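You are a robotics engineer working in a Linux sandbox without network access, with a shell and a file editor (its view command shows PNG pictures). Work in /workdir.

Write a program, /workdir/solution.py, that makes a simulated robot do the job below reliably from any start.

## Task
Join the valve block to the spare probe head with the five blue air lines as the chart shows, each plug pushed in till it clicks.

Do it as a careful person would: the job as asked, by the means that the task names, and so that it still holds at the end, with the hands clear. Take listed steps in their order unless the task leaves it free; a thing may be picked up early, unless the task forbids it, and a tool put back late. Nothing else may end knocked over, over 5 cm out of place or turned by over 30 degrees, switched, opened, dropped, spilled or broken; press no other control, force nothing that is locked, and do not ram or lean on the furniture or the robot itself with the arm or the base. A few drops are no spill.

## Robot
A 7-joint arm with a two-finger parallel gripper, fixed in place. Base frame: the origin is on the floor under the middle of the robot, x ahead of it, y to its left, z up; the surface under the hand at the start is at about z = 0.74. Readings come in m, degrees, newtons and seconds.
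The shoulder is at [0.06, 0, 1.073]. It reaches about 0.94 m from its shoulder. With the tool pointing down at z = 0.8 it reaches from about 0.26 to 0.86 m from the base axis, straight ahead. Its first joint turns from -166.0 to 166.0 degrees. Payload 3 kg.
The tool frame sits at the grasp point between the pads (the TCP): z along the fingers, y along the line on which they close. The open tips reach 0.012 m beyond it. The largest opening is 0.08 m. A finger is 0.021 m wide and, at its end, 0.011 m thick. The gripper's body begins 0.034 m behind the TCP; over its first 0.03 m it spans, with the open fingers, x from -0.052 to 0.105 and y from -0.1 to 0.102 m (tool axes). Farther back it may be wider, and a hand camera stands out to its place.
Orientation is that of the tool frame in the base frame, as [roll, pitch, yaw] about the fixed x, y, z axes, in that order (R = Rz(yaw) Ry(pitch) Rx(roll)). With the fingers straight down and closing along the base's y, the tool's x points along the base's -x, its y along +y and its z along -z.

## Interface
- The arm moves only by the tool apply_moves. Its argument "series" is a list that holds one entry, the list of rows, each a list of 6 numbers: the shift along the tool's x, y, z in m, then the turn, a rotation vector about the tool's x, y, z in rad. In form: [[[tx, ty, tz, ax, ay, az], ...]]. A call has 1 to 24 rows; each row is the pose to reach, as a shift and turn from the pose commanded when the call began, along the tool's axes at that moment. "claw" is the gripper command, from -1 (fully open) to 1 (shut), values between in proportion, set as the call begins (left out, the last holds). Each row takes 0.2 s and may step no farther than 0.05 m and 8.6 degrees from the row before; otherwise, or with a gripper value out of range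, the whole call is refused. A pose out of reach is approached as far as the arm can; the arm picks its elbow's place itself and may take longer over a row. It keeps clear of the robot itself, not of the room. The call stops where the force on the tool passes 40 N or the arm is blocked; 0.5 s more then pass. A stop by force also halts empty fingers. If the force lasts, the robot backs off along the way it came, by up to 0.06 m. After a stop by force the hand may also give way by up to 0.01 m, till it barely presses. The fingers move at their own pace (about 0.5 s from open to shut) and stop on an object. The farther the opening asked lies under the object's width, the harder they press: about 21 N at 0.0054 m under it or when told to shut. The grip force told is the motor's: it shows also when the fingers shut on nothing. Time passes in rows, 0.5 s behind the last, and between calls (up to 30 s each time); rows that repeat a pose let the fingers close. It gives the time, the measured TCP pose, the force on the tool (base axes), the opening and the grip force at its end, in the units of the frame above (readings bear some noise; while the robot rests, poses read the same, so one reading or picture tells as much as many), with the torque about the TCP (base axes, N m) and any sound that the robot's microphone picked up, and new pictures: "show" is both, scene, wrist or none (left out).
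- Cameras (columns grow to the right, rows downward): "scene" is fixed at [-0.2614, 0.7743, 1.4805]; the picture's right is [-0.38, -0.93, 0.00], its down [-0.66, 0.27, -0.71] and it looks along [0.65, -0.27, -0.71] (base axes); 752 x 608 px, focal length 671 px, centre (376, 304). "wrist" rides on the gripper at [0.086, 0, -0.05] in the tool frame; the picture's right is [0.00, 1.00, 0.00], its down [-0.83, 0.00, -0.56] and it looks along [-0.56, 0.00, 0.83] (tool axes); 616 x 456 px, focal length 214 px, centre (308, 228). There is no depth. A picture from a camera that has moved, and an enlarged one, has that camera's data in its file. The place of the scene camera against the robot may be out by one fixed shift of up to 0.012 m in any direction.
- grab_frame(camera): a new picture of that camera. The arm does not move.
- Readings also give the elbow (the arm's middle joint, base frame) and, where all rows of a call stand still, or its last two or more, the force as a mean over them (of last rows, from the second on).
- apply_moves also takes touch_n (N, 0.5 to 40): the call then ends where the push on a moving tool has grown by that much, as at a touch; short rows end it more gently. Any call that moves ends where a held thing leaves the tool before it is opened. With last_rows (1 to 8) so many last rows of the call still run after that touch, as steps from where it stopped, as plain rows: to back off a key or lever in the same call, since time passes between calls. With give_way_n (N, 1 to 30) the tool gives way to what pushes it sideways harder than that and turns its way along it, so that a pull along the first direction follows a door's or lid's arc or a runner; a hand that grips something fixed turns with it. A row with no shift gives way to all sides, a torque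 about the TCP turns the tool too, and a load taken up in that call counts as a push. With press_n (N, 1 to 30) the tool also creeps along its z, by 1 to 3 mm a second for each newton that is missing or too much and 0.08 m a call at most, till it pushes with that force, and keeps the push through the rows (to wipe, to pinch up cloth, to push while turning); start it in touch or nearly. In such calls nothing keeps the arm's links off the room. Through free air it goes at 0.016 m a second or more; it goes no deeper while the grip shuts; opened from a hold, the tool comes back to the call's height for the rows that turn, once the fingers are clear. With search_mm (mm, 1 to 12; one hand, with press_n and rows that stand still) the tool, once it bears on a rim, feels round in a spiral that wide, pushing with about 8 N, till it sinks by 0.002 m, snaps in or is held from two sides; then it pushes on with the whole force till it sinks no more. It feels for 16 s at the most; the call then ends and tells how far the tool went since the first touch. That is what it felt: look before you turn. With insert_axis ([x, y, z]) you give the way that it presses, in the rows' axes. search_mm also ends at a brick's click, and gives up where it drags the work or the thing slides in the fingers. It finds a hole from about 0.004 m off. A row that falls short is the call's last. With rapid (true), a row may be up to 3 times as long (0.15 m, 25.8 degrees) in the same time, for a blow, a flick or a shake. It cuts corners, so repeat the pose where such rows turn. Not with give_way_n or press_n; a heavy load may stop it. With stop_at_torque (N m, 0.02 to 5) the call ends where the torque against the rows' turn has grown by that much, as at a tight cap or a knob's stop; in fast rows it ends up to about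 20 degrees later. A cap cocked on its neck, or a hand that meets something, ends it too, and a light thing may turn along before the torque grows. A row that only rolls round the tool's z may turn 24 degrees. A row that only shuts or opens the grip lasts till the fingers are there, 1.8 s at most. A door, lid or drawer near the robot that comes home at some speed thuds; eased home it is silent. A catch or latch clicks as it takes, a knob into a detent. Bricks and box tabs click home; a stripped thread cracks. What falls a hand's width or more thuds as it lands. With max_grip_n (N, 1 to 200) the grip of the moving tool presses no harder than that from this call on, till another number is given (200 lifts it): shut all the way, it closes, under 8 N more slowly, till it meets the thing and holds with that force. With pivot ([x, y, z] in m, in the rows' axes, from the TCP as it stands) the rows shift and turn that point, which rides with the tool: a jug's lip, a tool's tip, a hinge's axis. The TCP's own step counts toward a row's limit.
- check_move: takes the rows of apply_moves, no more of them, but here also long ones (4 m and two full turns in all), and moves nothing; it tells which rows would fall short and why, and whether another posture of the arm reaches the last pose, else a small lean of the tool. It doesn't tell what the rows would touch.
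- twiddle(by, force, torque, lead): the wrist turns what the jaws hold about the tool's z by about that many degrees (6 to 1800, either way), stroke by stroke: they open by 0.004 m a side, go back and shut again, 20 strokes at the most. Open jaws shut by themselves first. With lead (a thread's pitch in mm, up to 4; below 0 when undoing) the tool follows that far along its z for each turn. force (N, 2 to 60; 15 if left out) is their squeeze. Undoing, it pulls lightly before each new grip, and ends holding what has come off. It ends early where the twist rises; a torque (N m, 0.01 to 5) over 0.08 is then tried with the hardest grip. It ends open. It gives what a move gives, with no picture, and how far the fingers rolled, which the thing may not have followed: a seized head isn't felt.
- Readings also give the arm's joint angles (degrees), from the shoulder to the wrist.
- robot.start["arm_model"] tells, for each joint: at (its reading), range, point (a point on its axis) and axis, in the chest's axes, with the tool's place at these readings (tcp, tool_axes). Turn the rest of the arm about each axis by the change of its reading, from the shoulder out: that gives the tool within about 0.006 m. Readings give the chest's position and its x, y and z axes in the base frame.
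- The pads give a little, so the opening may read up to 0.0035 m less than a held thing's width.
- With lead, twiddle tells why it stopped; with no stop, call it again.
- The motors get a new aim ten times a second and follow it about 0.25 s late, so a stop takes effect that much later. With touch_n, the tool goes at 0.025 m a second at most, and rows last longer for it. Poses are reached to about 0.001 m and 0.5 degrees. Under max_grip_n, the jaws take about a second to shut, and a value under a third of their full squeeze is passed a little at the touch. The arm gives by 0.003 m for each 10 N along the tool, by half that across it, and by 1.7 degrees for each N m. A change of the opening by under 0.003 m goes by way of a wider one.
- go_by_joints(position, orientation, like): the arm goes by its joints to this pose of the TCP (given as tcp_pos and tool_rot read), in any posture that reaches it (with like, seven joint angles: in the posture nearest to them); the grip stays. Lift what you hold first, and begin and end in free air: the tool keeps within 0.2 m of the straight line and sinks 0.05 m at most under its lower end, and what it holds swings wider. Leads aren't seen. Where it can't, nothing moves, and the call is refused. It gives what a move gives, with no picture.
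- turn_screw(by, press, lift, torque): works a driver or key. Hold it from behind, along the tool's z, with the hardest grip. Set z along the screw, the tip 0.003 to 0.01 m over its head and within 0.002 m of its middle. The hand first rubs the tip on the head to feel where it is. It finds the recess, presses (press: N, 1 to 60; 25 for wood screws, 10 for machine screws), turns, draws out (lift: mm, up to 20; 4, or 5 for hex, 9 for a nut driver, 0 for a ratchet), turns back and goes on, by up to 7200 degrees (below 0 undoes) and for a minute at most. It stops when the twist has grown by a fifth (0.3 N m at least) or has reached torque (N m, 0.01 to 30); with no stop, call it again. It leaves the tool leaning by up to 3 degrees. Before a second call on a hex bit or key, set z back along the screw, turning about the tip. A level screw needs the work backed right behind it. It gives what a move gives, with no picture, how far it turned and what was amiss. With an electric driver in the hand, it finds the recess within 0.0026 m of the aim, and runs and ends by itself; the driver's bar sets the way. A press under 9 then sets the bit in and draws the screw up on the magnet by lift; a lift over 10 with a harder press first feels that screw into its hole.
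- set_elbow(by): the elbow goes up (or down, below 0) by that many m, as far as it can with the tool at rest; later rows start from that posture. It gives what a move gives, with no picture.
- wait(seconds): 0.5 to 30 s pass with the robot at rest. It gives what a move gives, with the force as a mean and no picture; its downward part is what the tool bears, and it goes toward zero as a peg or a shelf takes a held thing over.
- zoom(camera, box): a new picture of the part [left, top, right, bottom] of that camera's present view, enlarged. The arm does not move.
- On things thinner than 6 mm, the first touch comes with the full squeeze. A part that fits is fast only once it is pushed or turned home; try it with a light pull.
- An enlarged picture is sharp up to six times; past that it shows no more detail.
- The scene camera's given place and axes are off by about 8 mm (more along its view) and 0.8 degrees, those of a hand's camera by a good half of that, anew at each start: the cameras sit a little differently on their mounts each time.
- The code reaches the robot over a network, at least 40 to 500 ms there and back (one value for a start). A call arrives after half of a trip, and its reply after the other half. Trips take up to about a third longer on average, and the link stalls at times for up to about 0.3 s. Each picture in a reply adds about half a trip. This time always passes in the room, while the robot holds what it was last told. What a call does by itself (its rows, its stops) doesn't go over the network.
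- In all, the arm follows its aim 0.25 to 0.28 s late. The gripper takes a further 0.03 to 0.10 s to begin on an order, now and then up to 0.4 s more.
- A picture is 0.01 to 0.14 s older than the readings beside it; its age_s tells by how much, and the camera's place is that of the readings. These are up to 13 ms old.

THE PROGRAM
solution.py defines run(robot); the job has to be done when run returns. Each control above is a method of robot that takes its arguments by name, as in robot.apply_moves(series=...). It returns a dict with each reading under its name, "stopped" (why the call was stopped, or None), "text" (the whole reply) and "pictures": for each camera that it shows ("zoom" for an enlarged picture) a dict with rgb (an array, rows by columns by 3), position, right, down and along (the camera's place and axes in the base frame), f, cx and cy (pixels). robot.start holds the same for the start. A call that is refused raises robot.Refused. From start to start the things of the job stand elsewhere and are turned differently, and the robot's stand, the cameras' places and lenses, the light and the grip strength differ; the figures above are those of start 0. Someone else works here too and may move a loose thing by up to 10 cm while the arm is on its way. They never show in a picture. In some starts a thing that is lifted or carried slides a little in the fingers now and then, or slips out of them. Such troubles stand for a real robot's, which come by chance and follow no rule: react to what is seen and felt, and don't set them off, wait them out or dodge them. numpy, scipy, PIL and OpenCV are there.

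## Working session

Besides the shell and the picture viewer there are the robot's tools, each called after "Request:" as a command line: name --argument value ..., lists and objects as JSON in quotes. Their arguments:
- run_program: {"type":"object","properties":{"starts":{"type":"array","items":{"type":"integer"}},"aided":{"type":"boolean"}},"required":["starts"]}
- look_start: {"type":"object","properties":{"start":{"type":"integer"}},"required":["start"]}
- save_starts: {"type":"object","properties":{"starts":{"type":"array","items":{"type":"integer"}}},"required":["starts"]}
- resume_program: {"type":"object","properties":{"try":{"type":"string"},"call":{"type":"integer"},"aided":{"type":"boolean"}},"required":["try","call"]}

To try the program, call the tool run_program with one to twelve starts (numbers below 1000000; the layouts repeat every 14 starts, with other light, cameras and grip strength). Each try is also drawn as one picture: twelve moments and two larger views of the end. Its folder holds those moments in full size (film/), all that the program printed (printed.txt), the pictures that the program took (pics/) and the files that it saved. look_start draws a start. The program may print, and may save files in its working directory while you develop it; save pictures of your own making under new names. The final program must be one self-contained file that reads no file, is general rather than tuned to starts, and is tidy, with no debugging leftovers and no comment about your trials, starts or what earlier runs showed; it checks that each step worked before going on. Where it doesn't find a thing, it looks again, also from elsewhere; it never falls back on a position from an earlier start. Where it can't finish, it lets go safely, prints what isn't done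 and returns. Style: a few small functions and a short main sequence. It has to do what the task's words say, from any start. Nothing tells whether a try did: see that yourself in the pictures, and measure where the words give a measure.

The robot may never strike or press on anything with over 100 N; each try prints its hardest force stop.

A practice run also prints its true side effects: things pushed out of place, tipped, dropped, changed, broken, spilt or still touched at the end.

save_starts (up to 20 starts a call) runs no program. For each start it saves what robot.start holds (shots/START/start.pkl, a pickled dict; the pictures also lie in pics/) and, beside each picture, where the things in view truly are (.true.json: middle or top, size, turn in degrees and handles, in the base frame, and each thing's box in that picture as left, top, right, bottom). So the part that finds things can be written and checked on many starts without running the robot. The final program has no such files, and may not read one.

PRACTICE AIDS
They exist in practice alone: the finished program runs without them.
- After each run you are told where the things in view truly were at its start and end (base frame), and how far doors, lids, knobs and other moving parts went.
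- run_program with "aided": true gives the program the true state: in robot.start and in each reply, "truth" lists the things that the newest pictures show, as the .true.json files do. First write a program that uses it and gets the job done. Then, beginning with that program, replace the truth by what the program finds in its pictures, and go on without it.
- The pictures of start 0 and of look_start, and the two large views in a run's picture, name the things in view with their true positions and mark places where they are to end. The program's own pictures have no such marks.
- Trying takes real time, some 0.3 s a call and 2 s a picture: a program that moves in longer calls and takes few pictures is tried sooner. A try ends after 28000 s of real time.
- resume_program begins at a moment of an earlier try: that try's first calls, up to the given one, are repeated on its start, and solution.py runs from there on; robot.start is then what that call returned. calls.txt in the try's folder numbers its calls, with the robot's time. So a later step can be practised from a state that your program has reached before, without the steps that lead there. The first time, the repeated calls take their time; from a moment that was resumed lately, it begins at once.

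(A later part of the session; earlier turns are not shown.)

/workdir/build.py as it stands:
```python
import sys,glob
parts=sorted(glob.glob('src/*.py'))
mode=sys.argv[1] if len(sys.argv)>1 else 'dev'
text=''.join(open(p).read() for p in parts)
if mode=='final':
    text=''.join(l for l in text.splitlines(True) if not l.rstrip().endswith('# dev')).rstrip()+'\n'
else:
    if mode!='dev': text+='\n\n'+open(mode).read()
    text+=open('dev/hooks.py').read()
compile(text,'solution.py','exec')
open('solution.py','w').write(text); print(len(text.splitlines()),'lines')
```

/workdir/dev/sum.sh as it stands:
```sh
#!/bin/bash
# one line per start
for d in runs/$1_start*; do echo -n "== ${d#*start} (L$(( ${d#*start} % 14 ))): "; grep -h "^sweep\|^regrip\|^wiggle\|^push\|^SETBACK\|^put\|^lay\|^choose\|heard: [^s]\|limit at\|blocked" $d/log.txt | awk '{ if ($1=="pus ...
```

View /workdir/v/a.png

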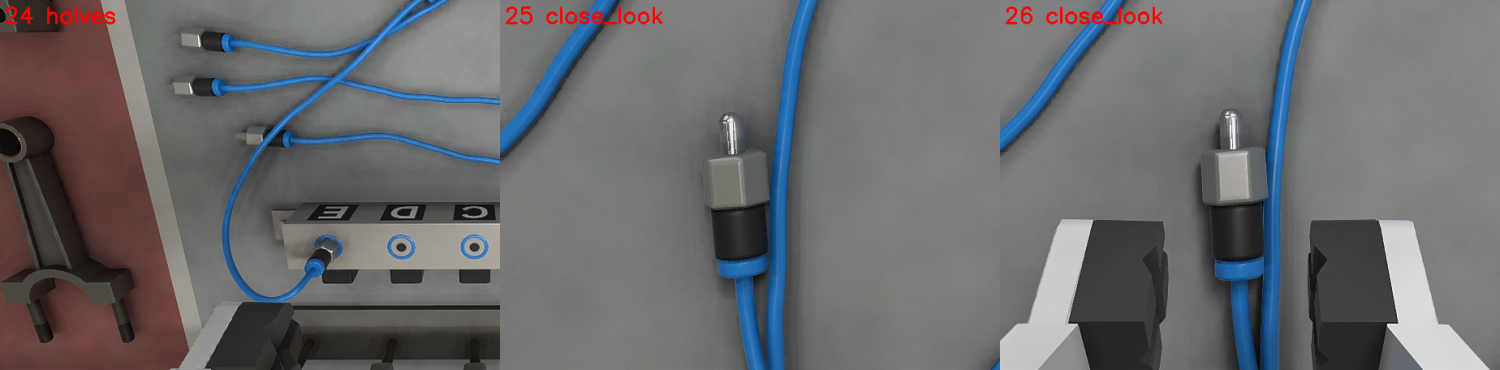

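```bash
cd /workdir && python build.py
```

```text
1264 lines
```

Request:
run_program --starts '[98,99,101,102,103,104,105,106,107,108,110,111]'

```text
start 98: the program crashed; ended at 91 s after 43 calls; force stops 0; side effects: al line2 b is still touched; picture: runs/043_start98/film.png
truly, at the start (base frame, m): blue air line middle [0.216, 0.482, 0.743]; air line plug middle [0.096, 0.601, 0.746], turned 132.0 degrees; air line plug middle [0.33, 0.358, 0.746], turned 126.0 degrees; blue air line middle [0.285, 0.466, 0.743]; air line plug middle [0.179, 0.598, 0.746], turned 126.0 degrees; air line plug middle [0.385, 0.331, 0.746], turned 120.0 degrees; blue air line middle [0.234, 0.566, 0.743]; air line plug middle [0.12, 0.69, 0.746], turned 130.0 degrees; air line plug middle [0.345, 0.438, 0.746], turned 124.0 degrees; blue air line middle [0.275, 0.612, 0.743]; air line plug middle [0.152, 0.728, 0.746], turned 134.0 degrees; air line plug middle [0.393, 0.492, 0.746], turned 128.0 degrees; blue air line middle [0.295, 0.654, 0.743]; air line plug middle [0.168, 0.765, 0.746], turned 136.0 degrees; air line plug middle [0.418, 0.539, 0.746], turned 130.0 degrees; rod cap middle [0.482, 0.331, 0.754], turned -45.0 degrees
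truly, at the end (base frame, m): blue air line middle [0.216, 0.482, 0.743]; air line plug middle [0.096, 0.602, 0.746], turned 133.0 degrees; blue air line middle [0.421, 0.51, 0.795]; air line plug middle [0.44, 0.581, 0.806], turned -164.0 degrees; blue air line middle [0.234, 0.566, 0.743]; air line plug middle [0.12, 0.69, 0.746], turned 130.0 degrees; air line plug middle [0.345, 0.438, 0.746], turned 108.0 degrees; blue air line middle [0.275, 0.612, 0.743]; air line plug middle [0.152, 0.728, 0.746], turned 134.0 degrees; air line plug middle [0.393, 0.492, 0.746], turned 128.0 degrees; blue air line middle [0.295, 0.654, 0.743]; air line plug middle [0.168, 0.765, 0.746], turned 136.0 degrees; air line plug middle [0.418, 0.539, 0.746], turned 130.0 degrees; connecting rod middle [0.59, 0.439, 0.75], turned -45.0 degrees; air line chart middle [0.566, 0.824, 0.953], turned -47.0 degrees; bearing shell middle [0.489, 0.232, 0.75], turned -45.0 degrees
real time 103
Traceback (most recent call last):
  File "solution.py", line 1259, in run
    try: _run(robot)
         ~~~~^^^^^^^
  File "solution.py", line 1218, in run
    undone = join_all(Job(arm, ports), list(enumerate(chart))[::-1])
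  File "solution.py", line 1203, in join_all
    if not undone or not job.join(max(undone, key=lambda pair: sum(port in job.filled for port in pair))):
                         ~~~~~~~~^^^^^^^^^^^^^^^^^^^^^^^^^^^^^^^^^^^^^^^^^^^^^^^^^^^^^^^^^^^^^^^^^^^^^^^^
  File "solution.py", line 1183, in join
    self.advance(*pair)
    ~~~~~~~~~~~~^^^^^^^
  File "solution.py", line 1150, in advance
    self.plug_valve(valve)
    ~~~~~~~~~~~~~~~^^^^^^^
  File "solution.py", line 1104, in plug_valve
    insert(arm, self.held, port, out - 30)
    ~~~~~~^^^^^^^^^^^^^^^^^^^^^^^^^^^^^^^^
  File "solution.py", line 930, in insert
    held = click_in(arm, held, port, azimuth)
  File "solution.py", line 917, in click_in
    come_down(arm, on_rim, sweeps[0] * level(azimuth))
    ~~~~~~~~~^^^^^^^^^^^^^^^^^^^^^^^^^^^^^^^^^^^^^^^^^
  File "solution.py", line 885, in come_down
    for share, height in [(1, 0.006), (1, 0.0035), (1, 0.001)] + aside.any() * [(s, 0.001) for s in (0.5, 0.15, 0, 0)]:
                                                                 ~~~~~~~~~~~~^~~~~~~~~~~~~~~~~~~~~~~~~~~~~~~~~~~~~~~~~
TypeError: can't multiply sequence by non-int of type 'numpy.bool'

start 99: the program crashed; ended at 96 s after 43 calls; force stops 0; side effects: al line2 a is still touched; picture: runs/043_start99/film.png
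truly, at the start (base frame, m): blue air line middle [0.052, 0.526, 0.743]; air line plug middle [-0.068, 0.644, 0.746], turned 133.0 degrees; air line plug middle [0.169, 0.404, 0.746], turned 127.0 degrees; blue air line middle [0.112, 0.51, 0.743]; air line plug middle [-0.005, 0.632, 0.746], turned 131.0 degrees; air line plug middle [0.225, 0.384, 0.746], turned 125.0 degrees; blue air line middle [0.135, 0.551, 0.743]; air line plug middle [0.014, 0.669, 0.746], turned 133.0 degrees; air line plug middle [0.252, 0.429, 0.746], turned 127.0 degrees; blue air line middle [0.126, 0.643, 0.743]; air line plug middle [0.031, 0.782, 0.746], turned 121.0 degrees; air line plug middle [0.215, 0.5, 0.746], turned 116.0 degrees; blue air line middle [0.2, 0.619, 0.743]; air line plug middle [0.079, 0.737, 0.746], turned 132.0 degrees; air line plug middle [0.316, 0.496, 0.746], turned 127.0 degrees; spring retainer middle [-0.109, 0.689, 0.757], turned -45.0 degrees
truly, at the end (base frame, m): blue air line middle [0.052, 0.526, 0.743]; air line plug middle [-0.068, 0.644, 0.746], turned 143.0 degrees; air line plug middle [0.169, 0.403, 0.747], turned 133.0 degrees; blue air line middle [0.28, 0.513, 0.785]; air line plug middle [0.296, 0.579, 0.804], turned 10.0 degrees; air line plug middle [0.153, 0.452, 0.747], turned -73.0 degrees; blue air line middle [0.135, 0.551, 0.743]; air line plug middle [0.014, 0.669, 0.746], turned 133.0 degrees; air line plug middle [0.252, 0.429, 0.746], turned 127.0 degrees; blue air line middle [0.126, 0.643, 0.743]; air line plug middle [0.031, 0.782, 0.746], turned 121.0 degrees; air line plug middle [0.215, 0.5, 0.746], turned 116.0 degrees; blue air line middle [0.2, 0.619, 0.743]; air line plug middle [0.079, 0.737, 0.746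], turned 132.0 degrees; air line plug middle [0.316, 0.496, 0.746], turned 127.0 degrees; connecting rod middle [0.448, 0.439, 0.75], turned -45.0 degrees
real time 101
Traceback (most recent call last):
  File "solution.py", line 1259, in run
    try: _run(robot)
         ~~~~^^^^^^^
  File "solution.py", line 1218, in run
    undone = join_all(Job(arm, ports), list(enumerate(chart))[::-1])
  File "solution.py", line 1203, in join_all
    if not undone or not job.join(max(undone, key=lambda pair: sum(port in job.filled for port in pair))):
                         ~~~~~~~~^^^^^^^^^^^^^^^^^^^^^^^^^^^^^^^^^^^^^^^^^^^^^^^^^^^^^^^^^^^^^^^^^^^^^^^^
  File "solution.py", line 1183, in join
    self.advance(*pair)
    ~~~~~~~~~~~~^^^^^^^
  File "solution.py", line 1150, in advance
    self.plug_valve(valve)
    ~~~~~~~~~~~~~~~^^^^^^^
  File "solution.py", line 1104, in plug_valve
    insert(arm, self.held, port, out - 30)
    ~~~~~~^^^^^^^^^^^^^^^^^^^^^^^^^^^^^^^^
  File "solution.py", line 930, in insert
    held = click_in(arm, held, port, azimuth)
  File "solution.py", line 917, in click_in
    come_down(arm, on_rim, sweeps[0] * level(azimuth))
    ~~~~~~~~~^^^^^^^^^^^^^^^^^^^^^^^^^^^^^^^^^^^^^^^^^
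  File "solution.py", line 885, in come_down
    for share, height in [(1, 0.006), (1, 0.0035), (1, 0.001)] + aside.any() * [(s, 0.001) for s in (0.5, 0.15, 0, 0)]:
                                                                 ~~~~~~~~~~~~^~~~~~~~~~~~~~~~~~~~~~~~~~~~~~~~~~~~~~~~~
TypeError: can't multiply sequence by non-int of type 'numpy.bool'

start 101: the program crashed; ended at 79 s after 43 calls; force stops 0; side effects: al line3 b is still touched; picture: runs/043_start101/film.png
truly, at the start (base frame, m): blue air line middle [0.356, 0.266, 0.743]; air line plug middle [0.353, 0.435, 0.746], turned 90.0 degrees; air line plug middle [0.356, 0.097, 0.746], turned 85.0 degrees; blue air line middle [0.319, 0.174, 0.743]; air line plug middle [0.319, 0.343, 0.746], turned 87.0 degrees; air line plug middle [0.313, 0.005, 0.746], turned 81.0 degrees; blue air line middle [0.448, 0.136, 0.762]; air line plug middle [0.574, 0.223, 0.753], turned 167.0 degrees; air line plug middle [0.369, -0.002, 0.746], turned 39.0 degrees; blue air line middle [0.418, 0.19, 0.743]; air line plug middle [0.411, 0.359, 0.746], turned 90.0 degrees; air line plug middle [0.42, 0.021, 0.746], turned 85.0 degrees; blue air line middle [0.44, 0.257, 0.743]; air line plug middle [0.432, 0.426, 0.746], turned 90.0 degrees; air line plug middle [0.443, 0.089, 0.746], turned 84.0 degrees; air line chart middle [0.777, 0.197, 0.953], turned -90.0 degrees
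truly, at the end (base frame, m): blue air line middle [0.356, 0.266, 0.743]; air line plug middle [0.356, 0.097, 0.746], turned 83.0 degrees; blue air line middle [0.319, 0.174, 0.743]; air line plug middle [0.313, 0.005, 0.746], turned 80.0 degrees; blue air line middle [0.448, 0.063, 0.788]; air line plug middle [0.308, 0.105, 0.75], turned 56.0 degrees; air line plug middle [0.519, 0.101, 0.804], turned 146.0 degrees; blue air line middle [0.418, 0.19, 0.743]; air line plug middle [0.42, 0.021, 0.746], turned 85.0 degrees; blue air line middle [0.44, 0.257, 0.743]; air line plug middle [0.432, 0.426, 0.746], turned 90.0 degrees; air line plug middle [0.443, 0.089, 0.746], turned 84.0 degrees; connecting rod middle [0.528, -0.106, 0.75], turned -90.0 degrees; rod cap middle [0.375, -0.106, 0.754], turned -90.0 degrees; air line chart middle [0.777, 0.197, 0.953], turned -90.0 degrees; bearing shell middle [0.31, -0.097, 0.75], turned -90.0 degrees
real time 104
Traceback (most recent call last):
  File "solution.py", line 1259, in run
    try: _run(robot)
         ~~~~^^^^^^^
  File "solution.py", line 1218, in run
    undone = join_all(Job(arm, ports), list(enumerate(chart))[::-1])
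  File "solution.py", line 1203, in join_all
    if not undone or not job.join(max(undone, key=lambda pair: sum(port in job.filled for port in pair))):
                         ~~~~~~~~^^^^^^^^^^^^^^^^^^^^^^^^^^^^^^^^^^^^^^^^^^^^^^^^^^^^^^^^^^^^^^^^^^^^^^^^
  File "solution.py", line 1183, in join
    self.advance(*pair)
    ~~~~~~~~~~~~^^^^^^^
  File "solution.py", line 1150, in advance
    self.plug_valve(valve)
    ~~~~~~~~~~~~~~~^^^^^^^
  File "solution.py", line 1104, in plug_valve
    insert(arm, self.held, port, out - 30)
    ~~~~~~^^^^^^^^^^^^^^^^^^^^^^^^^^^^^^^^
  File "solution.py", line 930, in insert
    held = click_in(arm, held, port, azimuth)
  File "solution.py", line 917, in click_in
    come_down(arm, on_rim, sweeps[0] * level(azimuth))
    ~~~~~~~~~^^^^^^^^^^^^^^^^^^^^^^^^^^^^^^^^^^^^^^^^^
  File "solution.py", line 885, in come_down
    for share, height in [(1, 0.006), (1, 0.0035), (1, 0.001)] + aside.any() * [(s, 0.001) for s in (0.5, 0.15, 0, 0)]:
                                                                 ~~~~~~~~~~~~^~~~~~~~~~~~~~~~~~~~~~~~~~~~~~~~~~~~~~~~~
TypeError: can't multiply sequence by non-int of type 'numpy.bool'

start 102: the program crashed; ended at 83 s after 43 calls; force stops 0; side effects: al line2 a is still touched; picture: runs/043_start102/film.png
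truly, at the start (base frame, m): blue air line middle [0.153, 0.475, 0.743]; air line plug middle [0.032, 0.593, 0.746], turned 133.0 degrees; air line plug middle [0.27, 0.353, 0.746], turned 127.0 degrees; blue air line middle [0.207, 0.475, 0.743]; air line plug middle [0.081, 0.588, 0.746], turned 135.0 degrees; air line plug middle [0.328, 0.357, 0.746], turned 129.0 degrees; blue air line middle [0.22, 0.52, 0.743]; air line plug middle [0.097, 0.636, 0.746], turned 134.0 degrees; air line plug middle [0.339, 0.4, 0.746], turned 128.0 degrees; blue air line middle [0.271, 0.519, 0.743]; air line plug middle [0.148, 0.634, 0.746], turned 134.0 degrees; air line plug middle [0.39, 0.399, 0.746], turned 128.0 degrees; blue air line middle [0.228, 0.583, 0.743]; air line plug middle [0.096, 0.687, 0.746], turned 139.0 degrees; air line plug middle [0.357, 0.473, 0.746], turned 133.0 degrees; bearing shell middle [0.394, 0.257, 0.75], turned -45.0 degrees
truly, at the end (base frame, m): blue air line middle [0.153, 0.475, 0.743]; air line plug middle [0.032, 0.593, 0.746], turned 134.0 degrees; air line plug middle [0.27, 0.353, 0.746], turned 130.0 degrees; blue air line middle [0.378, 0.481, 0.784]; air line plug middle [0.403, 0.544, 0.804], turned 5.0 degrees; air line plug middle [0.243, 0.436, 0.746], turned -81.0 degrees; blue air line middle [0.22, 0.52, 0.743]; air line plug middle [0.097, 0.636, 0.746], turned 134.0 degrees; blue air line middle [0.271, 0.519, 0.743]; air line plug middle [0.148, 0.634, 0.746], turned 134.0 degrees; air line plug middle [0.39, 0.399, 0.746], turned 128.0 degrees; blue air line middle [0.228, 0.583, 0.743]; air line plug middle [0.096, 0.687, 0.746], turned 139.0 degrees; air line plug middle [0.357, 0.473, 0.746], turned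 133.0 degrees; connecting rod middle [0.555, 0.404, 0.75], turned -45.0 degrees; rod cap middle [0.447, 0.296, 0.754], turned -45.0 degrees
real time 99
Traceback (most recent call last):
  File "solution.py", line 1259, in run
    try: _run(robot)
         ~~~~^^^^^^^
  File "solution.py", line 1218, in run
    undone = join_all(Job(arm, ports), list(enumerate(chart))[::-1])
  File "solution.py", line 1203, in join_all
    if not undone or not job.join(max(undone, key=lambda pair: sum(port in job.filled for port in pair))):
                         ~~~~~~~~^^^^^^^^^^^^^^^^^^^^^^^^^^^^^^^^^^^^^^^^^^^^^^^^^^^^^^^^^^^^^^^^^^^^^^^^
  File "solution.py", line 1183, in join
    self.advance(*pair)
    ~~~~~~~~~~~~^^^^^^^
  File "solution.py", line 1150, in advance
    self.plug_valve(valve)
    ~~~~~~~~~~~~~~~^^^^^^^
  File "solution.py", line 1104, in plug_valve
    insert(arm, self.held, port, out - 30)
    ~~~~~~^^^^^^^^^^^^^^^^^^^^^^^^^^^^^^^^
  File "solution.py", line 930, in insert
    held = click_in(arm, held, port, azimuth)
  File "solution.py", line 917, in click_in
    come_down(arm, on_rim, sweeps[0] * level(azimuth))
    ~~~~~~~~~^^^^^^^^^^^^^^^^^^^^^^^^^^^^^^^^^^^^^^^^^
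  File "solution.py", line 885, in come_down
    for share, height in [(1, 0.006), (1, 0.0035), (1, 0.001)] + aside.any() * [(s, 0.001) for s in (0.5, 0.15, 0, 0)]:
                                                                 ~~~~~~~~~~~~^~~~~~~~~~~~~~~~~~~~~~~~~~~~~~~~~~~~~~~~~
TypeError: can't multiply sequence by non-int of type 'numpy.bool'

start 103: the program crashed; ended at 85 s after 43 calls; force stops 0; side effects: al line2 b is still touched; picture: runs/043_start103/film.png
truly, at the start (base frame, m): blue air line middle [0.066, 0.501, 0.743]; air line plug middle [-0.037, 0.633, 0.746], turned 132.0 degrees; air line plug middle [0.156, 0.361, 0.746], turned 124.0 degrees; blue air line middle [0.133, 0.407, 0.744]; air line plug middle [0.024, 0.535, 0.747], turned -12.0 degrees; air line plug middle [0.242, 0.279, 0.746], turned 88.0 degrees; blue air line middle [0.132, 0.48, 0.743]; air line plug middle [0.01, 0.598, 0.746], turned 133.0 degrees; air line plug middle [0.249, 0.359, 0.746], turned 123.0 degrees; blue air line middle [0.192, 0.467, 0.743]; air line plug middle [0.069, 0.583, 0.746], turned 134.0 degrees; air line plug middle [0.31, 0.347, 0.746], turned 128.0 degrees; blue air line middle [0.248, 0.521, 0.743]; air line plug middle [0.116, 0.627, 0.746], turned 143.0 degrees; air line plug middle [0.38, 0.415, 0.746], turned 143.0 degrees; spring retainer middle [-0.109, 0.618, 0.757], turned -45.0 degrees
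truly, at the end (base frame, m): air line plug middle [-0.037, 0.633, 0.746], turned 134.0 degrees; air line plug middle [0.156, 0.361, 0.746], turned 126.0 degrees; blue air line middle [0.3, 0.443, 0.794]; air line plug middle [0.189, 0.361, 0.747], turned 113.0 degrees; air line plug middle [0.296, 0.509, 0.804], turned -157.0 degrees; blue air line middle [0.132, 0.48, 0.743]; air line plug middle [0.249, 0.359, 0.747], turned 134.0 degrees; blue air line middle [0.192, 0.467, 0.743]; air line plug middle [0.31, 0.347, 0.746], turned 128.0 degrees; blue air line middle [0.248, 0.521, 0.743]; air line plug middle [0.116, 0.627, 0.746], turned 143.0 degrees; air line plug middle [0.38, 0.415, 0.746], turned 143.0 degrees; connecting rod middle [0.448, 0.369, 0.75], turned -45.0 degrees; rod cap middle [0.34, 0.261, 0.754], turned -45.0 degrees; bearing shell middle [0.287, 0.222, 0.75], turned -45.0 degrees; air line chart middle [0.403, 0.767, 0.953], turned -44.0 degrees
real time 109
Traceback (most recent call last):
  File "solution.py", line 1259, in run
    try: _run(robot)
         ~~~~^^^^^^^
  File "solution.py", line 1218, in run
    undone = join_all(Job(arm, ports), list(enumerate(chart))[::-1])
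  File "solution.py", line 1203, in join_all
    if not undone or not job.join(max(undone, key=lambda pair: sum(port in job.filled for port in pair))):
                         ~~~~~~~~^^^^^^^^^^^^^^^^^^^^^^^^^^^^^^^^^^^^^^^^^^^^^^^^^^^^^^^^^^^^^^^^^^^^^^^^
  File "solution.py", line 1183, in join
    self.advance(*pair)
    ~~~~~~~~~~~~^^^^^^^
  File "solution.py", line 1150, in advance
    self.plug_valve(valve)
    ~~~~~~~~~~~~~~~^^^^^^^
  File "solution.py", line 1104, in plug_valve
    insert(arm, self.held, port, out - 30)
    ~~~~~~^^^^^^^^^^^^^^^^^^^^^^^^^^^^^^^^
  File "solution.py", line 930, in insert
    held = click_in(arm, held, port, azimuth)
  File "solution.py", line 917, in click_in
    come_down(arm, on_rim, sweeps[0] * level(azimuth))
    ~~~~~~~~~^^^^^^^^^^^^^^^^^^^^^^^^^^^^^^^^^^^^^^^^^
  File "solution.py", line 885, in come_down
    for share, height in [(1, 0.006), (1, 0.0035), (1, 0.001)] + aside.any() * [(s, 0.001) for s in (0.5, 0.15, 0, 0)]:
                                                                 ~~~~~~~~~~~~^~~~~~~~~~~~~~~~~~~~~~~~~~~~~~~~~~~~~~~~~
TypeError: can't multiply sequence by non-int of type 'numpy.bool'

start 104: the program crashed; ended at 94 s after 43 calls; force stops 0; side effects: al line2 b is still touched; picture: runs/043_start104/film.png
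truly, at the start (base frame, m): blue air line middle [0.056, 0.447, 0.743]; air line plug middle [-0.064, 0.566, 0.746], turned 132.0 degrees; air line plug middle [0.171, 0.324, 0.746], turned 127.0 degrees; blue air line middle [0.116, 0.453, 0.743]; air line plug middle [-0.004, 0.572, 0.746], turned 132.0 degrees; air line plug middle [0.232, 0.331, 0.746], turned 127.0 degrees; blue air line middle [0.15, 0.492, 0.743]; air line plug middle [0.017, 0.596, 0.746], turned 138.0 degrees; air line plug middle [0.279, 0.384, 0.746], turned 131.0 degrees; blue air line middle [0.093, 0.576, 0.743]; air line plug middle [-0.027, 0.695, 0.746], turned 133.0 degrees; air line plug middle [0.207, 0.452, 0.746], turned 124.0 degrees; blue air line middle [0.123, 0.608, 0.743]; air line plug middle [0.013, 0.736, 0.746], turned 128.0 degrees; air line plug middle [0.229, 0.477, 0.746], turned 122.0 degrees; air line chart middle [0.382, 0.777, 0.953], turned -45.0 degrees
truly, at the end (base frame, m): blue air line middle [0.056, 0.447, 0.743]; air line plug middle [-0.064, 0.566, 0.746], turned 132.0 degrees; air line plug middle [0.171, 0.324, 0.746], turned 127.0 degrees; blue air line middle [0.223, 0.487, 0.789]; air line plug middle [0.084, 0.473, 0.747], turned 81.0 degrees; air line plug middle [0.261, 0.545, 0.805], turned 173.0 degrees; blue air line middle [0.15, 0.492, 0.743]; air line plug middle [0.017, 0.596, 0.746], turned 138.0 degrees; air line plug middle [0.279, 0.384, 0.746], turned 131.0 degrees; blue air line middle [0.093, 0.576, 0.743]; air line plug middle [-0.027, 0.695, 0.746], turned 133.0 degrees; air line plug middle [0.207, 0.452, 0.746], turned 124.0 degrees; blue air line middle [0.123, 0.608, 0.743]; air line plug middle [0.013, 0.736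, 0.746], turned 128.0 degrees; air line plug middle [0.229, 0.477, 0.746], turned 122.0 degrees; connecting rod middle [0.413, 0.404, 0.75], turned -45.0 degrees
real time 112
Traceback (most recent call last):
  File "solution.py", line 1259, in run
    try: _run(robot)
         ~~~~^^^^^^^
  File "solution.py", line 1218, in run
    undone = join_all(Job(arm, ports), list(enumerate(chart))[::-1])
  File "solution.py", line 1203, in join_all
    if not undone or not job.join(max(undone, key=lambda pair: sum(port in job.filled for port in pair))):
                         ~~~~~~~~^^^^^^^^^^^^^^^^^^^^^^^^^^^^^^^^^^^^^^^^^^^^^^^^^^^^^^^^^^^^^^^^^^^^^^^^
  File "solution.py", line 1183, in join
    self.advance(*pair)
    ~~~~~~~~~~~~^^^^^^^
  File "solution.py", line 1150, in advance
    self.plug_valve(valve)
    ~~~~~~~~~~~~~~~^^^^^^^
  File "solution.py", line 1104, in plug_valve
    insert(arm, self.held, port, out - 30)
    ~~~~~~^^^^^^^^^^^^^^^^^^^^^^^^^^^^^^^^
  File "solution.py", line 930, in insert
    held = click_in(arm, held, port, azimuth)
  File "solution.py", line 917, in click_in
    come_down(arm, on_rim, sweeps[0] * level(azimuth))
    ~~~~~~~~~^^^^^^^^^^^^^^^^^^^^^^^^^^^^^^^^^^^^^^^^^
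  File "solution.py", line 885, in come_down
    for share, height in [(1, 0.006), (1, 0.0035), (1, 0.001)] + aside.any() * [(s, 0.001) for s in (0.5, 0.15, 0, 0)]:
                                                                 ~~~~~~~~~~~~^~~~~~~~~~~~~~~~~~~~~~~~~~~~~~~~~~~~~~~~~
TypeError: can't multiply sequence by non-int of type 'numpy.bool'

start 105: the program crashed; ended at 83 s after 43 calls; force stops 0; side effects: al line3 a is still touched; picture: runs/043_start105/film.png
truly, at the start (base frame, m): blue air line middle [0.136, 0.428, 0.743]; air line plug middle [0.016, 0.548, 0.746], turned 132.0 degrees; air line plug middle [0.251, 0.305, 0.746], turned 127.0 degrees; blue air line middle [0.228, 0.423, 0.744]; air line plug middle [0.105, 0.536, 0.746], turned 3.0 degrees; air line plug middle [0.358, 0.315, 0.746], turned 103.0 degrees; blue air line middle [0.159, 0.498, 0.744]; air line plug middle [0.029, 0.605, 0.746], turned 122.0 degrees; air line plug middle [0.291, 0.4, 0.747], turned -24.0 degrees; blue air line middle [0.241, 0.499, 0.743]; air line plug middle [0.12, 0.617, 0.746], turned 132.0 degrees; air line plug middle [0.357, 0.377, 0.746], turned 127.0 degrees; blue air line middle [0.244, 0.559, 0.743]; air line plug middle [0.131, 0.684, 0.746], turned 129.0 degrees; air line plug middle [0.353, 0.43, 0.746], turned 123.0 degrees; rod cap middle [0.411, 0.261, 0.754], turned -45.0 degrees
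truly, at the end (base frame, m): blue air line middle [0.136, 0.428, 0.743]; air line plug middle [0.016, 0.548, 0.746], turned 133.0 degrees; blue air line middle [0.288, 0.461, 0.748]; air line plug middle [0.15, 0.511, 0.746], turned -65.0 degrees; blue air line middle [0.367, 0.45, 0.788]; air line plug middle [0.366, 0.51, 0.805], turned 8.0 degrees; blue air line middle [0.241, 0.499, 0.743]; air line plug middle [0.12, 0.617, 0.746], turned 136.0 degrees; air line plug middle [0.357, 0.377, 0.747], turned 133.0 degrees; blue air line middle [0.244, 0.559, 0.743]; air line plug middle [0.131, 0.684, 0.746], turned 129.0 degrees; air line plug middle [0.353, 0.43, 0.746], turned 146.0 degrees; connecting rod middle [0.519, 0.369, 0.75], turned -45.0 degrees; air line chart middle [0.481, 0.756, 0.953], turned -47.0 degrees; bearing shell middle [0.418, 0.162, 0.75], turned -45.0 degrees; gold rocker nut middle [0.05, 0.714, 0.745], turned -45.0 degrees
real time 99
Traceback (most recent call last):
  File "solution.py", line 1259, in run
    try: _run(robot)
         ~~~~^^^^^^^
  File "solution.py", line 1218, in run
    undone = join_all(Job(arm, ports), list(enumerate(chart))[::-1])
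  File "solution.py", line 1203, in join_all
    if not undone or not job.join(max(undone, key=lambda pair: sum(port in job.filled for port in pair))):
                         ~~~~~~~~^^^^^^^^^^^^^^^^^^^^^^^^^^^^^^^^^^^^^^^^^^^^^^^^^^^^^^^^^^^^^^^^^^^^^^^^
  File "solution.py", line 1183, in join
    self.advance(*pair)
    ~~~~~~~~~~~~^^^^^^^
  File "solution.py", line 1150, in advance
    self.plug_valve(valve)
    ~~~~~~~~~~~~~~~^^^^^^^
  File "solution.py", line 1104, in plug_valve
    insert(arm, self.held, port, out - 30)
    ~~~~~~^^^^^^^^^^^^^^^^^^^^^^^^^^^^^^^^
  File "solution.py", line 930, in insert
    held = click_in(arm, held, port, azimuth)
  File "solution.py", line 917, in click_in
    come_down(arm, on_rim, sweeps[0] * level(azimuth))
    ~~~~~~~~~^^^^^^^^^^^^^^^^^^^^^^^^^^^^^^^^^^^^^^^^^
  File "solution.py", line 885, in come_down
    for share, height in [(1, 0.006), (1, 0.0035), (1, 0.001)] + aside.any() * [(s, 0.001) for s in (0.5, 0.15, 0, 0)]:
                                                                 ~~~~~~~~~~~~^~~~~~~~~~~~~~~~~~~~~~~~~~~~~~~~~~~~~~~~~
TypeError: can't multiply sequence by non-int of type 'numpy.bool'

start 106: the program crashed; ended at 86 s after 43 calls; force stops 0; side effects: al line2 a is still touched; picture: runs/043_start106/film.png
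truly, at the start (base frame, m): blue air line middle [0.112, 0.369, 0.743]; air line plug middle [-0.007, 0.489, 0.746], turned 132.0 degrees; air line plug middle [0.226, 0.245, 0.746], turned 126.0 degrees; blue air line middle [0.116, 0.445, 0.743]; air line plug middle [-0.008, 0.559, 0.746], turned 134.0 degrees; air line plug middle [0.236, 0.326, 0.746], turned 129.0 degrees; blue air line middle [0.132, 0.48, 0.743]; air line plug middle [0.01, 0.598, 0.746], turned 132.0 degrees; air line plug middle [0.249, 0.359, 0.746], turned 123.0 degrees; blue air line middle [0.169, 0.507, 0.743]; air line plug middle [0.05, 0.627, 0.746], turned 132.0 degrees; air line plug middle [0.283, 0.383, 0.746], turned 126.0 degrees; blue air line middle [0.142, 0.564, 0.743]; air line plug middle [0.015, 0.676, 0.746], turned 135.0 degrees; air line plug middle [0.264, 0.447, 0.746], turned 130.0 degrees; rod cap middle [0.34, 0.261, 0.754], turned -45.0 degrees
truly, at the end (base frame, m): blue air line middle [0.112, 0.369, 0.743]; air line plug middle [-0.007, 0.489, 0.746], turned 133.0 degrees; air line plug middle [0.226, 0.245, 0.746], turned 129.0 degrees; blue air line middle [0.282, 0.439, 0.783]; air line plug middle [0.297, 0.509, 0.804], turned 10.0 degrees; air line plug middle [0.159, 0.363, 0.747], turned -67.0 degrees; blue air line middle [0.132, 0.48, 0.743]; air line plug middle [0.01, 0.598, 0.746], turned 135.0 degrees; air line plug middle [0.249, 0.359, 0.746], turned 127.0 degrees; blue air line middle [0.169, 0.507, 0.743]; air line plug middle [0.05, 0.627, 0.746], turned 132.0 degrees; air line plug middle [0.283, 0.383, 0.746], turned 126.0 degrees; blue air line middle [0.142, 0.564, 0.743]; air line plug middle [0.015, 0.676, 0.746], turned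 135.0 degrees; air line plug middle [0.264, 0.447, 0.746], turned 130.0 degrees; connecting rod middle [0.448, 0.369, 0.75], turned -45.0 degrees
real time 99
Traceback (most recent call last):
  File "solution.py", line 1259, in run
    try: _run(robot)
         ~~~~^^^^^^^
  File "solution.py", line 1218, in run
    undone = join_all(Job(arm, ports), list(enumerate(chart))[::-1])
  File "solution.py", line 1203, in join_all
    if not undone or not job.join(max(undone, key=lambda pair: sum(port in job.filled for port in pair))):
                         ~~~~~~~~^^^^^^^^^^^^^^^^^^^^^^^^^^^^^^^^^^^^^^^^^^^^^^^^^^^^^^^^^^^^^^^^^^^^^^^^
  File "solution.py", line 1183, in join
    self.advance(*pair)
    ~~~~~~~~~~~~^^^^^^^
  File "solution.py", line 1150, in advance
    self.plug_valve(valve)
    ~~~~~~~~~~~~~~~^^^^^^^
  File "solution.py", line 1104, in plug_valve
    insert(arm, self.held, port, out - 30)
    ~~~~~~^^^^^^^^^^^^^^^^^^^^^^^^^^^^^^^^
  File "solution.py", line 930, in insert
    held = click_in(arm, held, port, azimuth)
  File "solution.py", line 917, in click_in
    come_down(arm, on_rim, sweeps[0] * level(azimuth))
    ~~~~~~~~~^^^^^^^^^^^^^^^^^^^^^^^^^^^^^^^^^^^^^^^^^
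  File "solution.py", line 885, in come_down
    for share, height in [(1, 0.006), (1, 0.0035), (1, 0.001)] + aside.any() * [(s, 0.001) for s in (0.5, 0.15, 0, 0)]:
                                                                 ~~~~~~~~~~~~^~~~~~~~~~~~~~~~~~~~~~~~~~~~~~~~~~~~~~~~~
TypeError: can't multiply sequence by non-int of type 'numpy.bool'

start 107: the program crashed; ended at 81 s after 46 calls; force stops 0; side effects: al line3 a is still touched; picture: runs/043_start107/film.png
truly, at the start (base frame, m): blue air line middle [0.06, 0.445, 0.743]; air line plug middle [-0.062, 0.562, 0.746], turned 133.0 degrees; air line plug middle [0.178, 0.325, 0.746], turned 128.0 degrees; blue air line middle [0.081, 0.471, 0.743]; air line plug middle [-0.04, 0.589, 0.746], turned 133.0 degrees; air line plug middle [0.197, 0.349, 0.746], turned 127.0 degrees; blue air line middle [0.075, 0.538, 0.743]; air line plug middle [-0.046, 0.655, 0.746], turned 133.0 degrees; air line plug middle [0.193, 0.417, 0.746], turned 127.0 degrees; blue air line middle [0.137, 0.512, 0.743]; air line plug middle [0.021, 0.635, 0.746], turned 130.0 degrees; air line plug middle [0.248, 0.385, 0.746], turned 125.0 degrees; blue air line middle [0.168, 0.552, 0.743]; air line plug middle [0.057, 0.68, 0.746], turned 128.0 degrees; air line plug middle [0.275, 0.421, 0.746], turned 122.0 degrees; rod cap middle [0.305, 0.296, 0.754], turned -45.0 degrees
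truly, at the end (base frame, m): blue air line middle [0.06, 0.445, 0.743]; air line plug middle [-0.062, 0.562, 0.746], turned 134.0 degrees; air line plug middle [0.178, 0.325, 0.746], turned 129.0 degrees; blue air line middle [0.081, 0.471, 0.743]; air line plug middle [-0.04, 0.589, 0.746], turned 132.0 degrees; blue air line middle [0.247, 0.47, 0.79]; air line plug middle [0.261, 0.546, 0.805], turned 11.0 degrees; air line plug middle [0.122, 0.409, 0.748], turned -5.0 degrees; blue air line middle [0.137, 0.512, 0.743]; air line plug middle [0.021, 0.635, 0.746], turned 130.0 degrees; air line plug middle [0.248, 0.385, 0.746], turned 125.0 degrees; blue air line middle [0.168, 0.552, 0.743]; air line plug middle [0.057, 0.68, 0.746], turned 128.0 degrees; air line plug middle [0.275, 0.421, 0.746], turned 122.0 degrees; connecting rod middle [0.413, 0.404, 0.75], turned -45.0 degrees; air line chart middle [0.375, 0.794, 0.953], turned -45.0 degrees
real time 102
Traceback (most recent call last):
  File "solution.py", line 1259, in run
    try: _run(robot)
         ~~~~^^^^^^^
  File "solution.py", line 1218, in run
    undone = join_all(Job(arm, ports), list(enumerate(chart))[::-1])
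  File "solution.py", line 1203, in join_all
    if not undone or not job.join(max(undone, key=lambda pair: sum(port in job.filled for port in pair))):
                         ~~~~~~~~^^^^^^^^^^^^^^^^^^^^^^^^^^^^^^^^^^^^^^^^^^^^^^^^^^^^^^^^^^^^^^^^^^^^^^^^
  File "solution.py", line 1183, in join
    self.advance(*pair)
    ~~~~~~~~~~~~^^^^^^^
  File "solution.py", line 1150, in advance
    self.plug_valve(valve)
    ~~~~~~~~~~~~~~~^^^^^^^
  File "solution.py", line 1104, in plug_valve
    insert(arm, self.held, port, out - 30)
    ~~~~~~^^^^^^^^^^^^^^^^^^^^^^^^^^^^^^^^
  File "solution.py", line 930, in insert
    held = click_in(arm, held, port, azimuth)
  File "solution.py", line 917, in click_in
    come_down(arm, on_rim, sweeps[0] * level(azimuth))
    ~~~~~~~~~^^^^^^^^^^^^^^^^^^^^^^^^^^^^^^^^^^^^^^^^^
  File "solution.py", line 885, in come_down
    for share, height in [(1, 0.006), (1, 0.0035), (1, 0.001)] + aside.any() * [(s, 0.001) for s in (0.5, 0.15, 0, 0)]:
                                                                 ~~~~~~~~~~~~^~~~~~~~~~~~~~~~~~~~~~~~~~~~~~~~~~~~~~~~~
TypeError: can't multiply sequence by non-int of type 'numpy.bool'

start 108: the program crashed; ended at 81 s after 43 calls; force stops 0; side effects: al line2 b is still touched; picture: runs/043_start108/film.png
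truly, at the start (base frame, m): blue air line middle [0.075, 0.4, 0.743]; air line plug middle [-0.047, 0.518, 0.746], turned 133.0 degrees; air line plug middle [0.192, 0.279, 0.746], turned 127.0 degrees; blue air line middle [0.067, 0.467, 0.743]; air line plug middle [-0.054, 0.585, 0.746], turned 133.0 degrees; air line plug middle [0.184, 0.345, 0.746], turned 127.0 degrees; blue air line middle [0.131, 0.474, 0.743]; air line plug middle [0.001, 0.582, 0.746], turned 137.0 degrees; air line plug middle [0.257, 0.362, 0.746], turned 132.0 degrees; blue air line middle [0.16, 0.509, 0.743]; air line plug middle [0.039, 0.626, 0.746], turned 132.0 degrees; air line plug middle [0.277, 0.387, 0.746], turned 123.0 degrees; blue air line middle [0.181, 0.56, 0.743]; air line plug middle [0.063, 0.681, 0.746], turned 131.0 degrees; air line plug middle [0.294, 0.435, 0.746], turned 126.0 degrees; rod cap middle [0.34, 0.261, 0.754], turned -45.0 degrees
truly, at the end (base frame, m): blue air line middle [0.075, 0.4, 0.743]; air line plug middle [-0.047, 0.518, 0.746], turned 134.0 degrees; air line plug middle [0.192, 0.279, 0.746], turned 130.0 degrees; blue air line middle [0.267, 0.443, 0.786]; air line plug middle [0.131, 0.393, 0.747], turned 98.0 degrees; air line plug middle [0.297, 0.507, 0.804], turned -165.0 degrees; blue air line middle [0.131, 0.474, 0.743]; air line plug middle [0.001, 0.582, 0.746], turned 140.0 degrees; air line plug middle [0.257, 0.362, 0.746], turned 133.0 degrees; blue air line middle [0.16, 0.509, 0.743]; air line plug middle [0.039, 0.626, 0.746], turned 132.0 degrees; air line plug middle [0.277, 0.387, 0.746], turned 123.0 degrees; blue air line middle [0.181, 0.56, 0.743]; air line plug middle [0.063, 0.681, 0.746], turned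 131.0 degrees; air line plug middle [0.294, 0.435, 0.746], turned 126.0 degrees; connecting rod middle [0.448, 0.369, 0.75], turned -45.0 degrees
real time 104
Traceback (most recent call last):
  File "solution.py", line 1259, in run
    try: _run(robot)
         ~~~~^^^^^^^
  File "solution.py", line 1218, in run
    undone = join_all(Job(arm, ports), list(enumerate(chart))[::-1])
  File "solution.py", line 1203, in join_all
    if not undone or not job.join(max(undone, key=lambda pair: sum(port in job.filled for port in pair))):
                         ~~~~~~~~^^^^^^^^^^^^^^^^^^^^^^^^^^^^^^^^^^^^^^^^^^^^^^^^^^^^^^^^^^^^^^^^^^^^^^^^
  File "solution.py", line 1183, in join
    self.advance(*pair)
    ~~~~~~~~~~~~^^^^^^^
  File "solution.py", line 1150, in advance
    self.plug_valve(valve)
    ~~~~~~~~~~~~~~~^^^^^^^
  File "solution.py", line 1104, in plug_valve
    insert(arm, self.held, port, out - 30)
    ~~~~~~^^^^^^^^^^^^^^^^^^^^^^^^^^^^^^^^
  File "solution.py", line 930, in insert
    held = click_in(arm, held, port, azimuth)
  File "solution.py", line 917, in click_in
    come_down(arm, on_rim, sweeps[0] * level(azimuth))
    ~~~~~~~~~^^^^^^^^^^^^^^^^^^^^^^^^^^^^^^^^^^^^^^^^^
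  File "solution.py", line 885, in come_down
    for share, height in [(1, 0.006), (1, 0.0035), (1, 0.001)] + aside.any() * [(s, 0.001) for s in (0.5, 0.15, 0, 0)]:
                                                                 ~~~~~~~~~~~~^~~~~~~~~~~~~~~~~~~~~~~~~~~~~~~~~~~~~~~~~
TypeError: can't multiply sequence by non-int of type 'numpy.bool'

start 110: the program crashed; ended at 83 s after 43 calls; force stops 0; side effects: al line2 a is still touched; picture: runs/043_start110/film.png
truly, at the start (base frame, m): blue air line middle [0.198, 0.378, 0.743]; air line plug middle [0.076, 0.494, 0.746], turned 139.0 degrees; air line plug middle [0.313, 0.254, 0.746], turned 134.0 degrees; blue air line middle [0.146, 0.457, 0.743]; air line plug middle [0.009, 0.553, 0.746], turned 131.0 degrees; air line plug middle [0.273, 0.347, 0.746], turned 129.0 degrees; blue air line middle [0.172, 0.574, 0.744]; air line plug middle [0.093, 0.722, 0.746], turned 107.0 degrees; air line plug middle [0.245, 0.424, 0.746], turned 153.0 degrees; blue air line middle [0.254, 0.432, 0.744]; air line plug middle [0.15, 0.562, 0.747], turned -42.0 degrees; air line plug middle [0.334, 0.284, 0.746], turned 105.0 degrees; blue air line middle [0.187, 0.551, 0.743]; air line plug middle [0.04, 0.634, 0.746], turned 146.0 degrees; air line plug middle [0.333, 0.467, 0.746], turned 134.0 degrees; connecting rod middle [0.519, 0.369, 0.75], turned -45.0 degrees
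truly, at the end (base frame, m): blue air line middle [0.198, 0.378, 0.743]; air line plug middle [0.076, 0.494, 0.746], turned 138.0 degrees; air line plug middle [0.313, 0.254, 0.746], turned 132.0 degrees; blue air line middle [0.329, 0.455, 0.789]; air line plug middle [0.368, 0.509, 0.805], turned -6.0 degrees; air line plug middle [0.187, 0.441, 0.747], turned -95.0 degrees; blue air line middle [0.172, 0.574, 0.744]; air line plug middle [0.093, 0.722, 0.746], turned 106.0 degrees; air line plug middle [0.245, 0.424, 0.746], turned 127.0 degrees; blue air line middle [0.254, 0.432, 0.744]; air line plug middle [0.15, 0.562, 0.747], turned -42.0 degrees; air line plug middle [0.334, 0.284, 0.746], turned 108.0 degrees; blue air line middle [0.187, 0.551, 0.743]; air line plug middle [0.04, 0.634, 0.746], turned 146.0 degrees; air line plug middle [0.333, 0.467, 0.746], turned 134.0 degrees; connecting rod middle [0.519, 0.369, 0.75], turned -45.0 degrees
real time 102
Traceback (most recent call last):
  File "solution.py", line 1259, in run
    try: _run(robot)
         ~~~~^^^^^^^
  File "solution.py", line 1218, in run
    undone = join_all(Job(arm, ports), list(enumerate(chart))[::-1])
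  File "solution.py", line 1203, in join_all
    if not undone or not job.join(max(undone, key=lambda pair: sum(port in job.filled for port in pair))):
                         ~~~~~~~~^^^^^^^^^^^^^^^^^^^^^^^^^^^^^^^^^^^^^^^^^^^^^^^^^^^^^^^^^^^^^^^^^^^^^^^^
  File "solution.py", line 1183, in join
    self.advance(*pair)
    ~~~~~~~~~~~~^^^^^^^
  File "solution.py", line 1150, in advance
    self.plug_valve(valve)
    ~~~~~~~~~~~~~~~^^^^^^^
  File "solution.py", line 1104, in plug_valve
    insert(arm, self.held, port, out - 30)
    ~~~~~~^^^^^^^^^^^^^^^^^^^^^^^^^^^^^^^^
  File "solution.py", line 930, in insert
    held = click_in(arm, held, port, azimuth)
  File "solution.py", line 917, in click_in
    come_down(arm, on_rim, sweeps[0] * level(azimuth))
    ~~~~~~~~~^^^^^^^^^^^^^^^^^^^^^^^^^^^^^^^^^^^^^^^^^
  File "solution.py", line 885, in come_down
    for share, height in [(1, 0.006), (1, 0.0035), (1, 0.001)] + aside.any() * [(s, 0.001) for s in (0.5, 0.15, 0, 0)]:
                                                                 ~~~~~~~~~~~~^~~~~~~~~~~~~~~~~~~~~~~~~~~~~~~~~~~~~~~~~
TypeError: can't multiply sequence by non-int of type 'numpy.bool'

start 111: the program crashed; ended at 80 s after 43 calls; force stops 0; side effects: al line5 b is still touched; picture: runs/043_start111/film.png
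truly, at the start (base frame, m): blue air line middle [0.017, 0.456, 0.743]; air line plug middle [-0.101, 0.576, 0.746], turned 138.0 degrees; air line plug middle [0.131, 0.331, 0.746], turned 129.0 degrees; blue air line middle [0.049, 0.5, 0.743]; air line plug middle [-0.079, 0.611, 0.746], turned 136.0 degrees; air line plug middle [0.172, 0.384, 0.746], turned 130.0 degrees; blue air line middle [0.02, 0.586, 0.743]; air line plug middle [-0.1, 0.705, 0.746], turned 132.0 degrees; air line plug middle [0.136, 0.463, 0.746], turned 127.0 degrees; blue air line middle [0.15, 0.555, 0.743]; air line plug middle [0.021, 0.662, 0.746], turned 127.0 degrees; air line plug middle [0.275, 0.442, 0.746], turned 114.0 degrees; blue air line middle [0.036, 0.599, 0.746]; air line plug middle [0.007, 0.746, 0.746], turned 134.0 degrees; air line plug middle [-0.041, 0.464, 0.746], turned -135.0 degrees; spring retainer middle [-0.18, 0.689, 0.757], turned -45.0 degrees
truly, at the end (base frame, m): blue air line middle [0.017, 0.456, 0.743]; air line plug middle [-0.101, 0.576, 0.746], turned 138.0 degrees; air line plug middle [0.131, 0.331, 0.746], turned 129.0 degrees; blue air line middle [0.049, 0.5, 0.743]; air line plug middle [-0.079, 0.611, 0.746], turned 136.0 degrees; air line plug middle [0.172, 0.384, 0.746], turned 133.0 degrees; blue air line middle [0.02, 0.586, 0.743]; air line plug middle [-0.1, 0.705, 0.746], turned 132.0 degrees; air line plug middle [0.136, 0.463, 0.746], turned 127.0 degrees; blue air line middle [0.15, 0.555, 0.743]; air line plug middle [0.021, 0.662, 0.746], turned 114.0 degrees; air line plug middle [0.275, 0.442, 0.746], turned 124.0 degrees; blue air line middle [0.213, 0.506, 0.793]; air line plug middle [0.088, 0.445, 0.748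], turned 179.0 degrees; air line plug middle [0.225, 0.579, 0.805], turned -168.0 degrees; connecting rod middle [0.378, 0.439, 0.75], turned -45.0 degrees
real time 100
Traceback (most recent call last):
  File "solution.py", line 1259, in run
    try: _run(robot)
         ~~~~^^^^^^^
  File "solution.py", line 1218, in run
    undone = join_all(Job(arm, ports), list(enumerate(chart))[::-1])
  File "solution.py", line 1203, in join_all
    if not undone or not job.join(max(undone, key=lambda pair: sum(port in job.filled for port in pair))):
                         ~~~~~~~~^^^^^^^^^^^^^^^^^^^^^^^^^^^^^^^^^^^^^^^^^^^^^^^^^^^^^^^^^^^^^^^^^^^^^^^^
  File "solution.py", line 1183, in join
    self.advance(*pair)
    ~~~~~~~~~~~~^^^^^^^
  File "solution.py", line 1150, in advance
    self.plug_valve(valve)
    ~~~~~~~~~~~~~~~^^^^^^^
  File "solution.py", line 1104, in plug_valve
    insert(arm, self.held, port, out - 30)
    ~~~~~~^^^^^^^^^^^^^^^^^^^^^^^^^^^^^^^^
  File "solution.py", line 930, in insert
    held = click_in(arm, held, port, azimuth)
  File "solution.py", line 917, in click_in
    come_down(arm, on_rim, sweeps[0] * level(azimuth))
    ~~~~~~~~~^^^^^^^^^^^^^^^^^^^^^^^^^^^^^^^^^^^^^^^^^
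  File "solution.py", line 885, in come_down
    for share, height in [(1, 0.006), (1, 0.0035), (1, 0.001)] + aside.any() * [(s, 0.001) for s in (0.5, 0.15, 0, 0)]:
                                                                 ~~~~~~~~~~~~^~~~~~~~~~~~~~~~~~~~~~~~~~~~~~~~~~~~~~~~~
TypeError: can't multiply sequence by non-int of type 'numpy.bool'
```

```bash
cd /workdir && python build.py final; sh dev/sum.sh $(ls runs | tail -1 | cut -c1-3)
```

```text
1198 lines
== 101 (L3): Dl== 102 (L4): Dl== 103 (L5): Dl== 104 (L6): Dl== 105 (L7): Dl== 106 (L8): Dl== 107 (L9): Dl== 108 (L10): Dl== 110 (L12): Dl== 111 (L13): Dl== 98 (L0): Dl== 99 (L1): Dl
```

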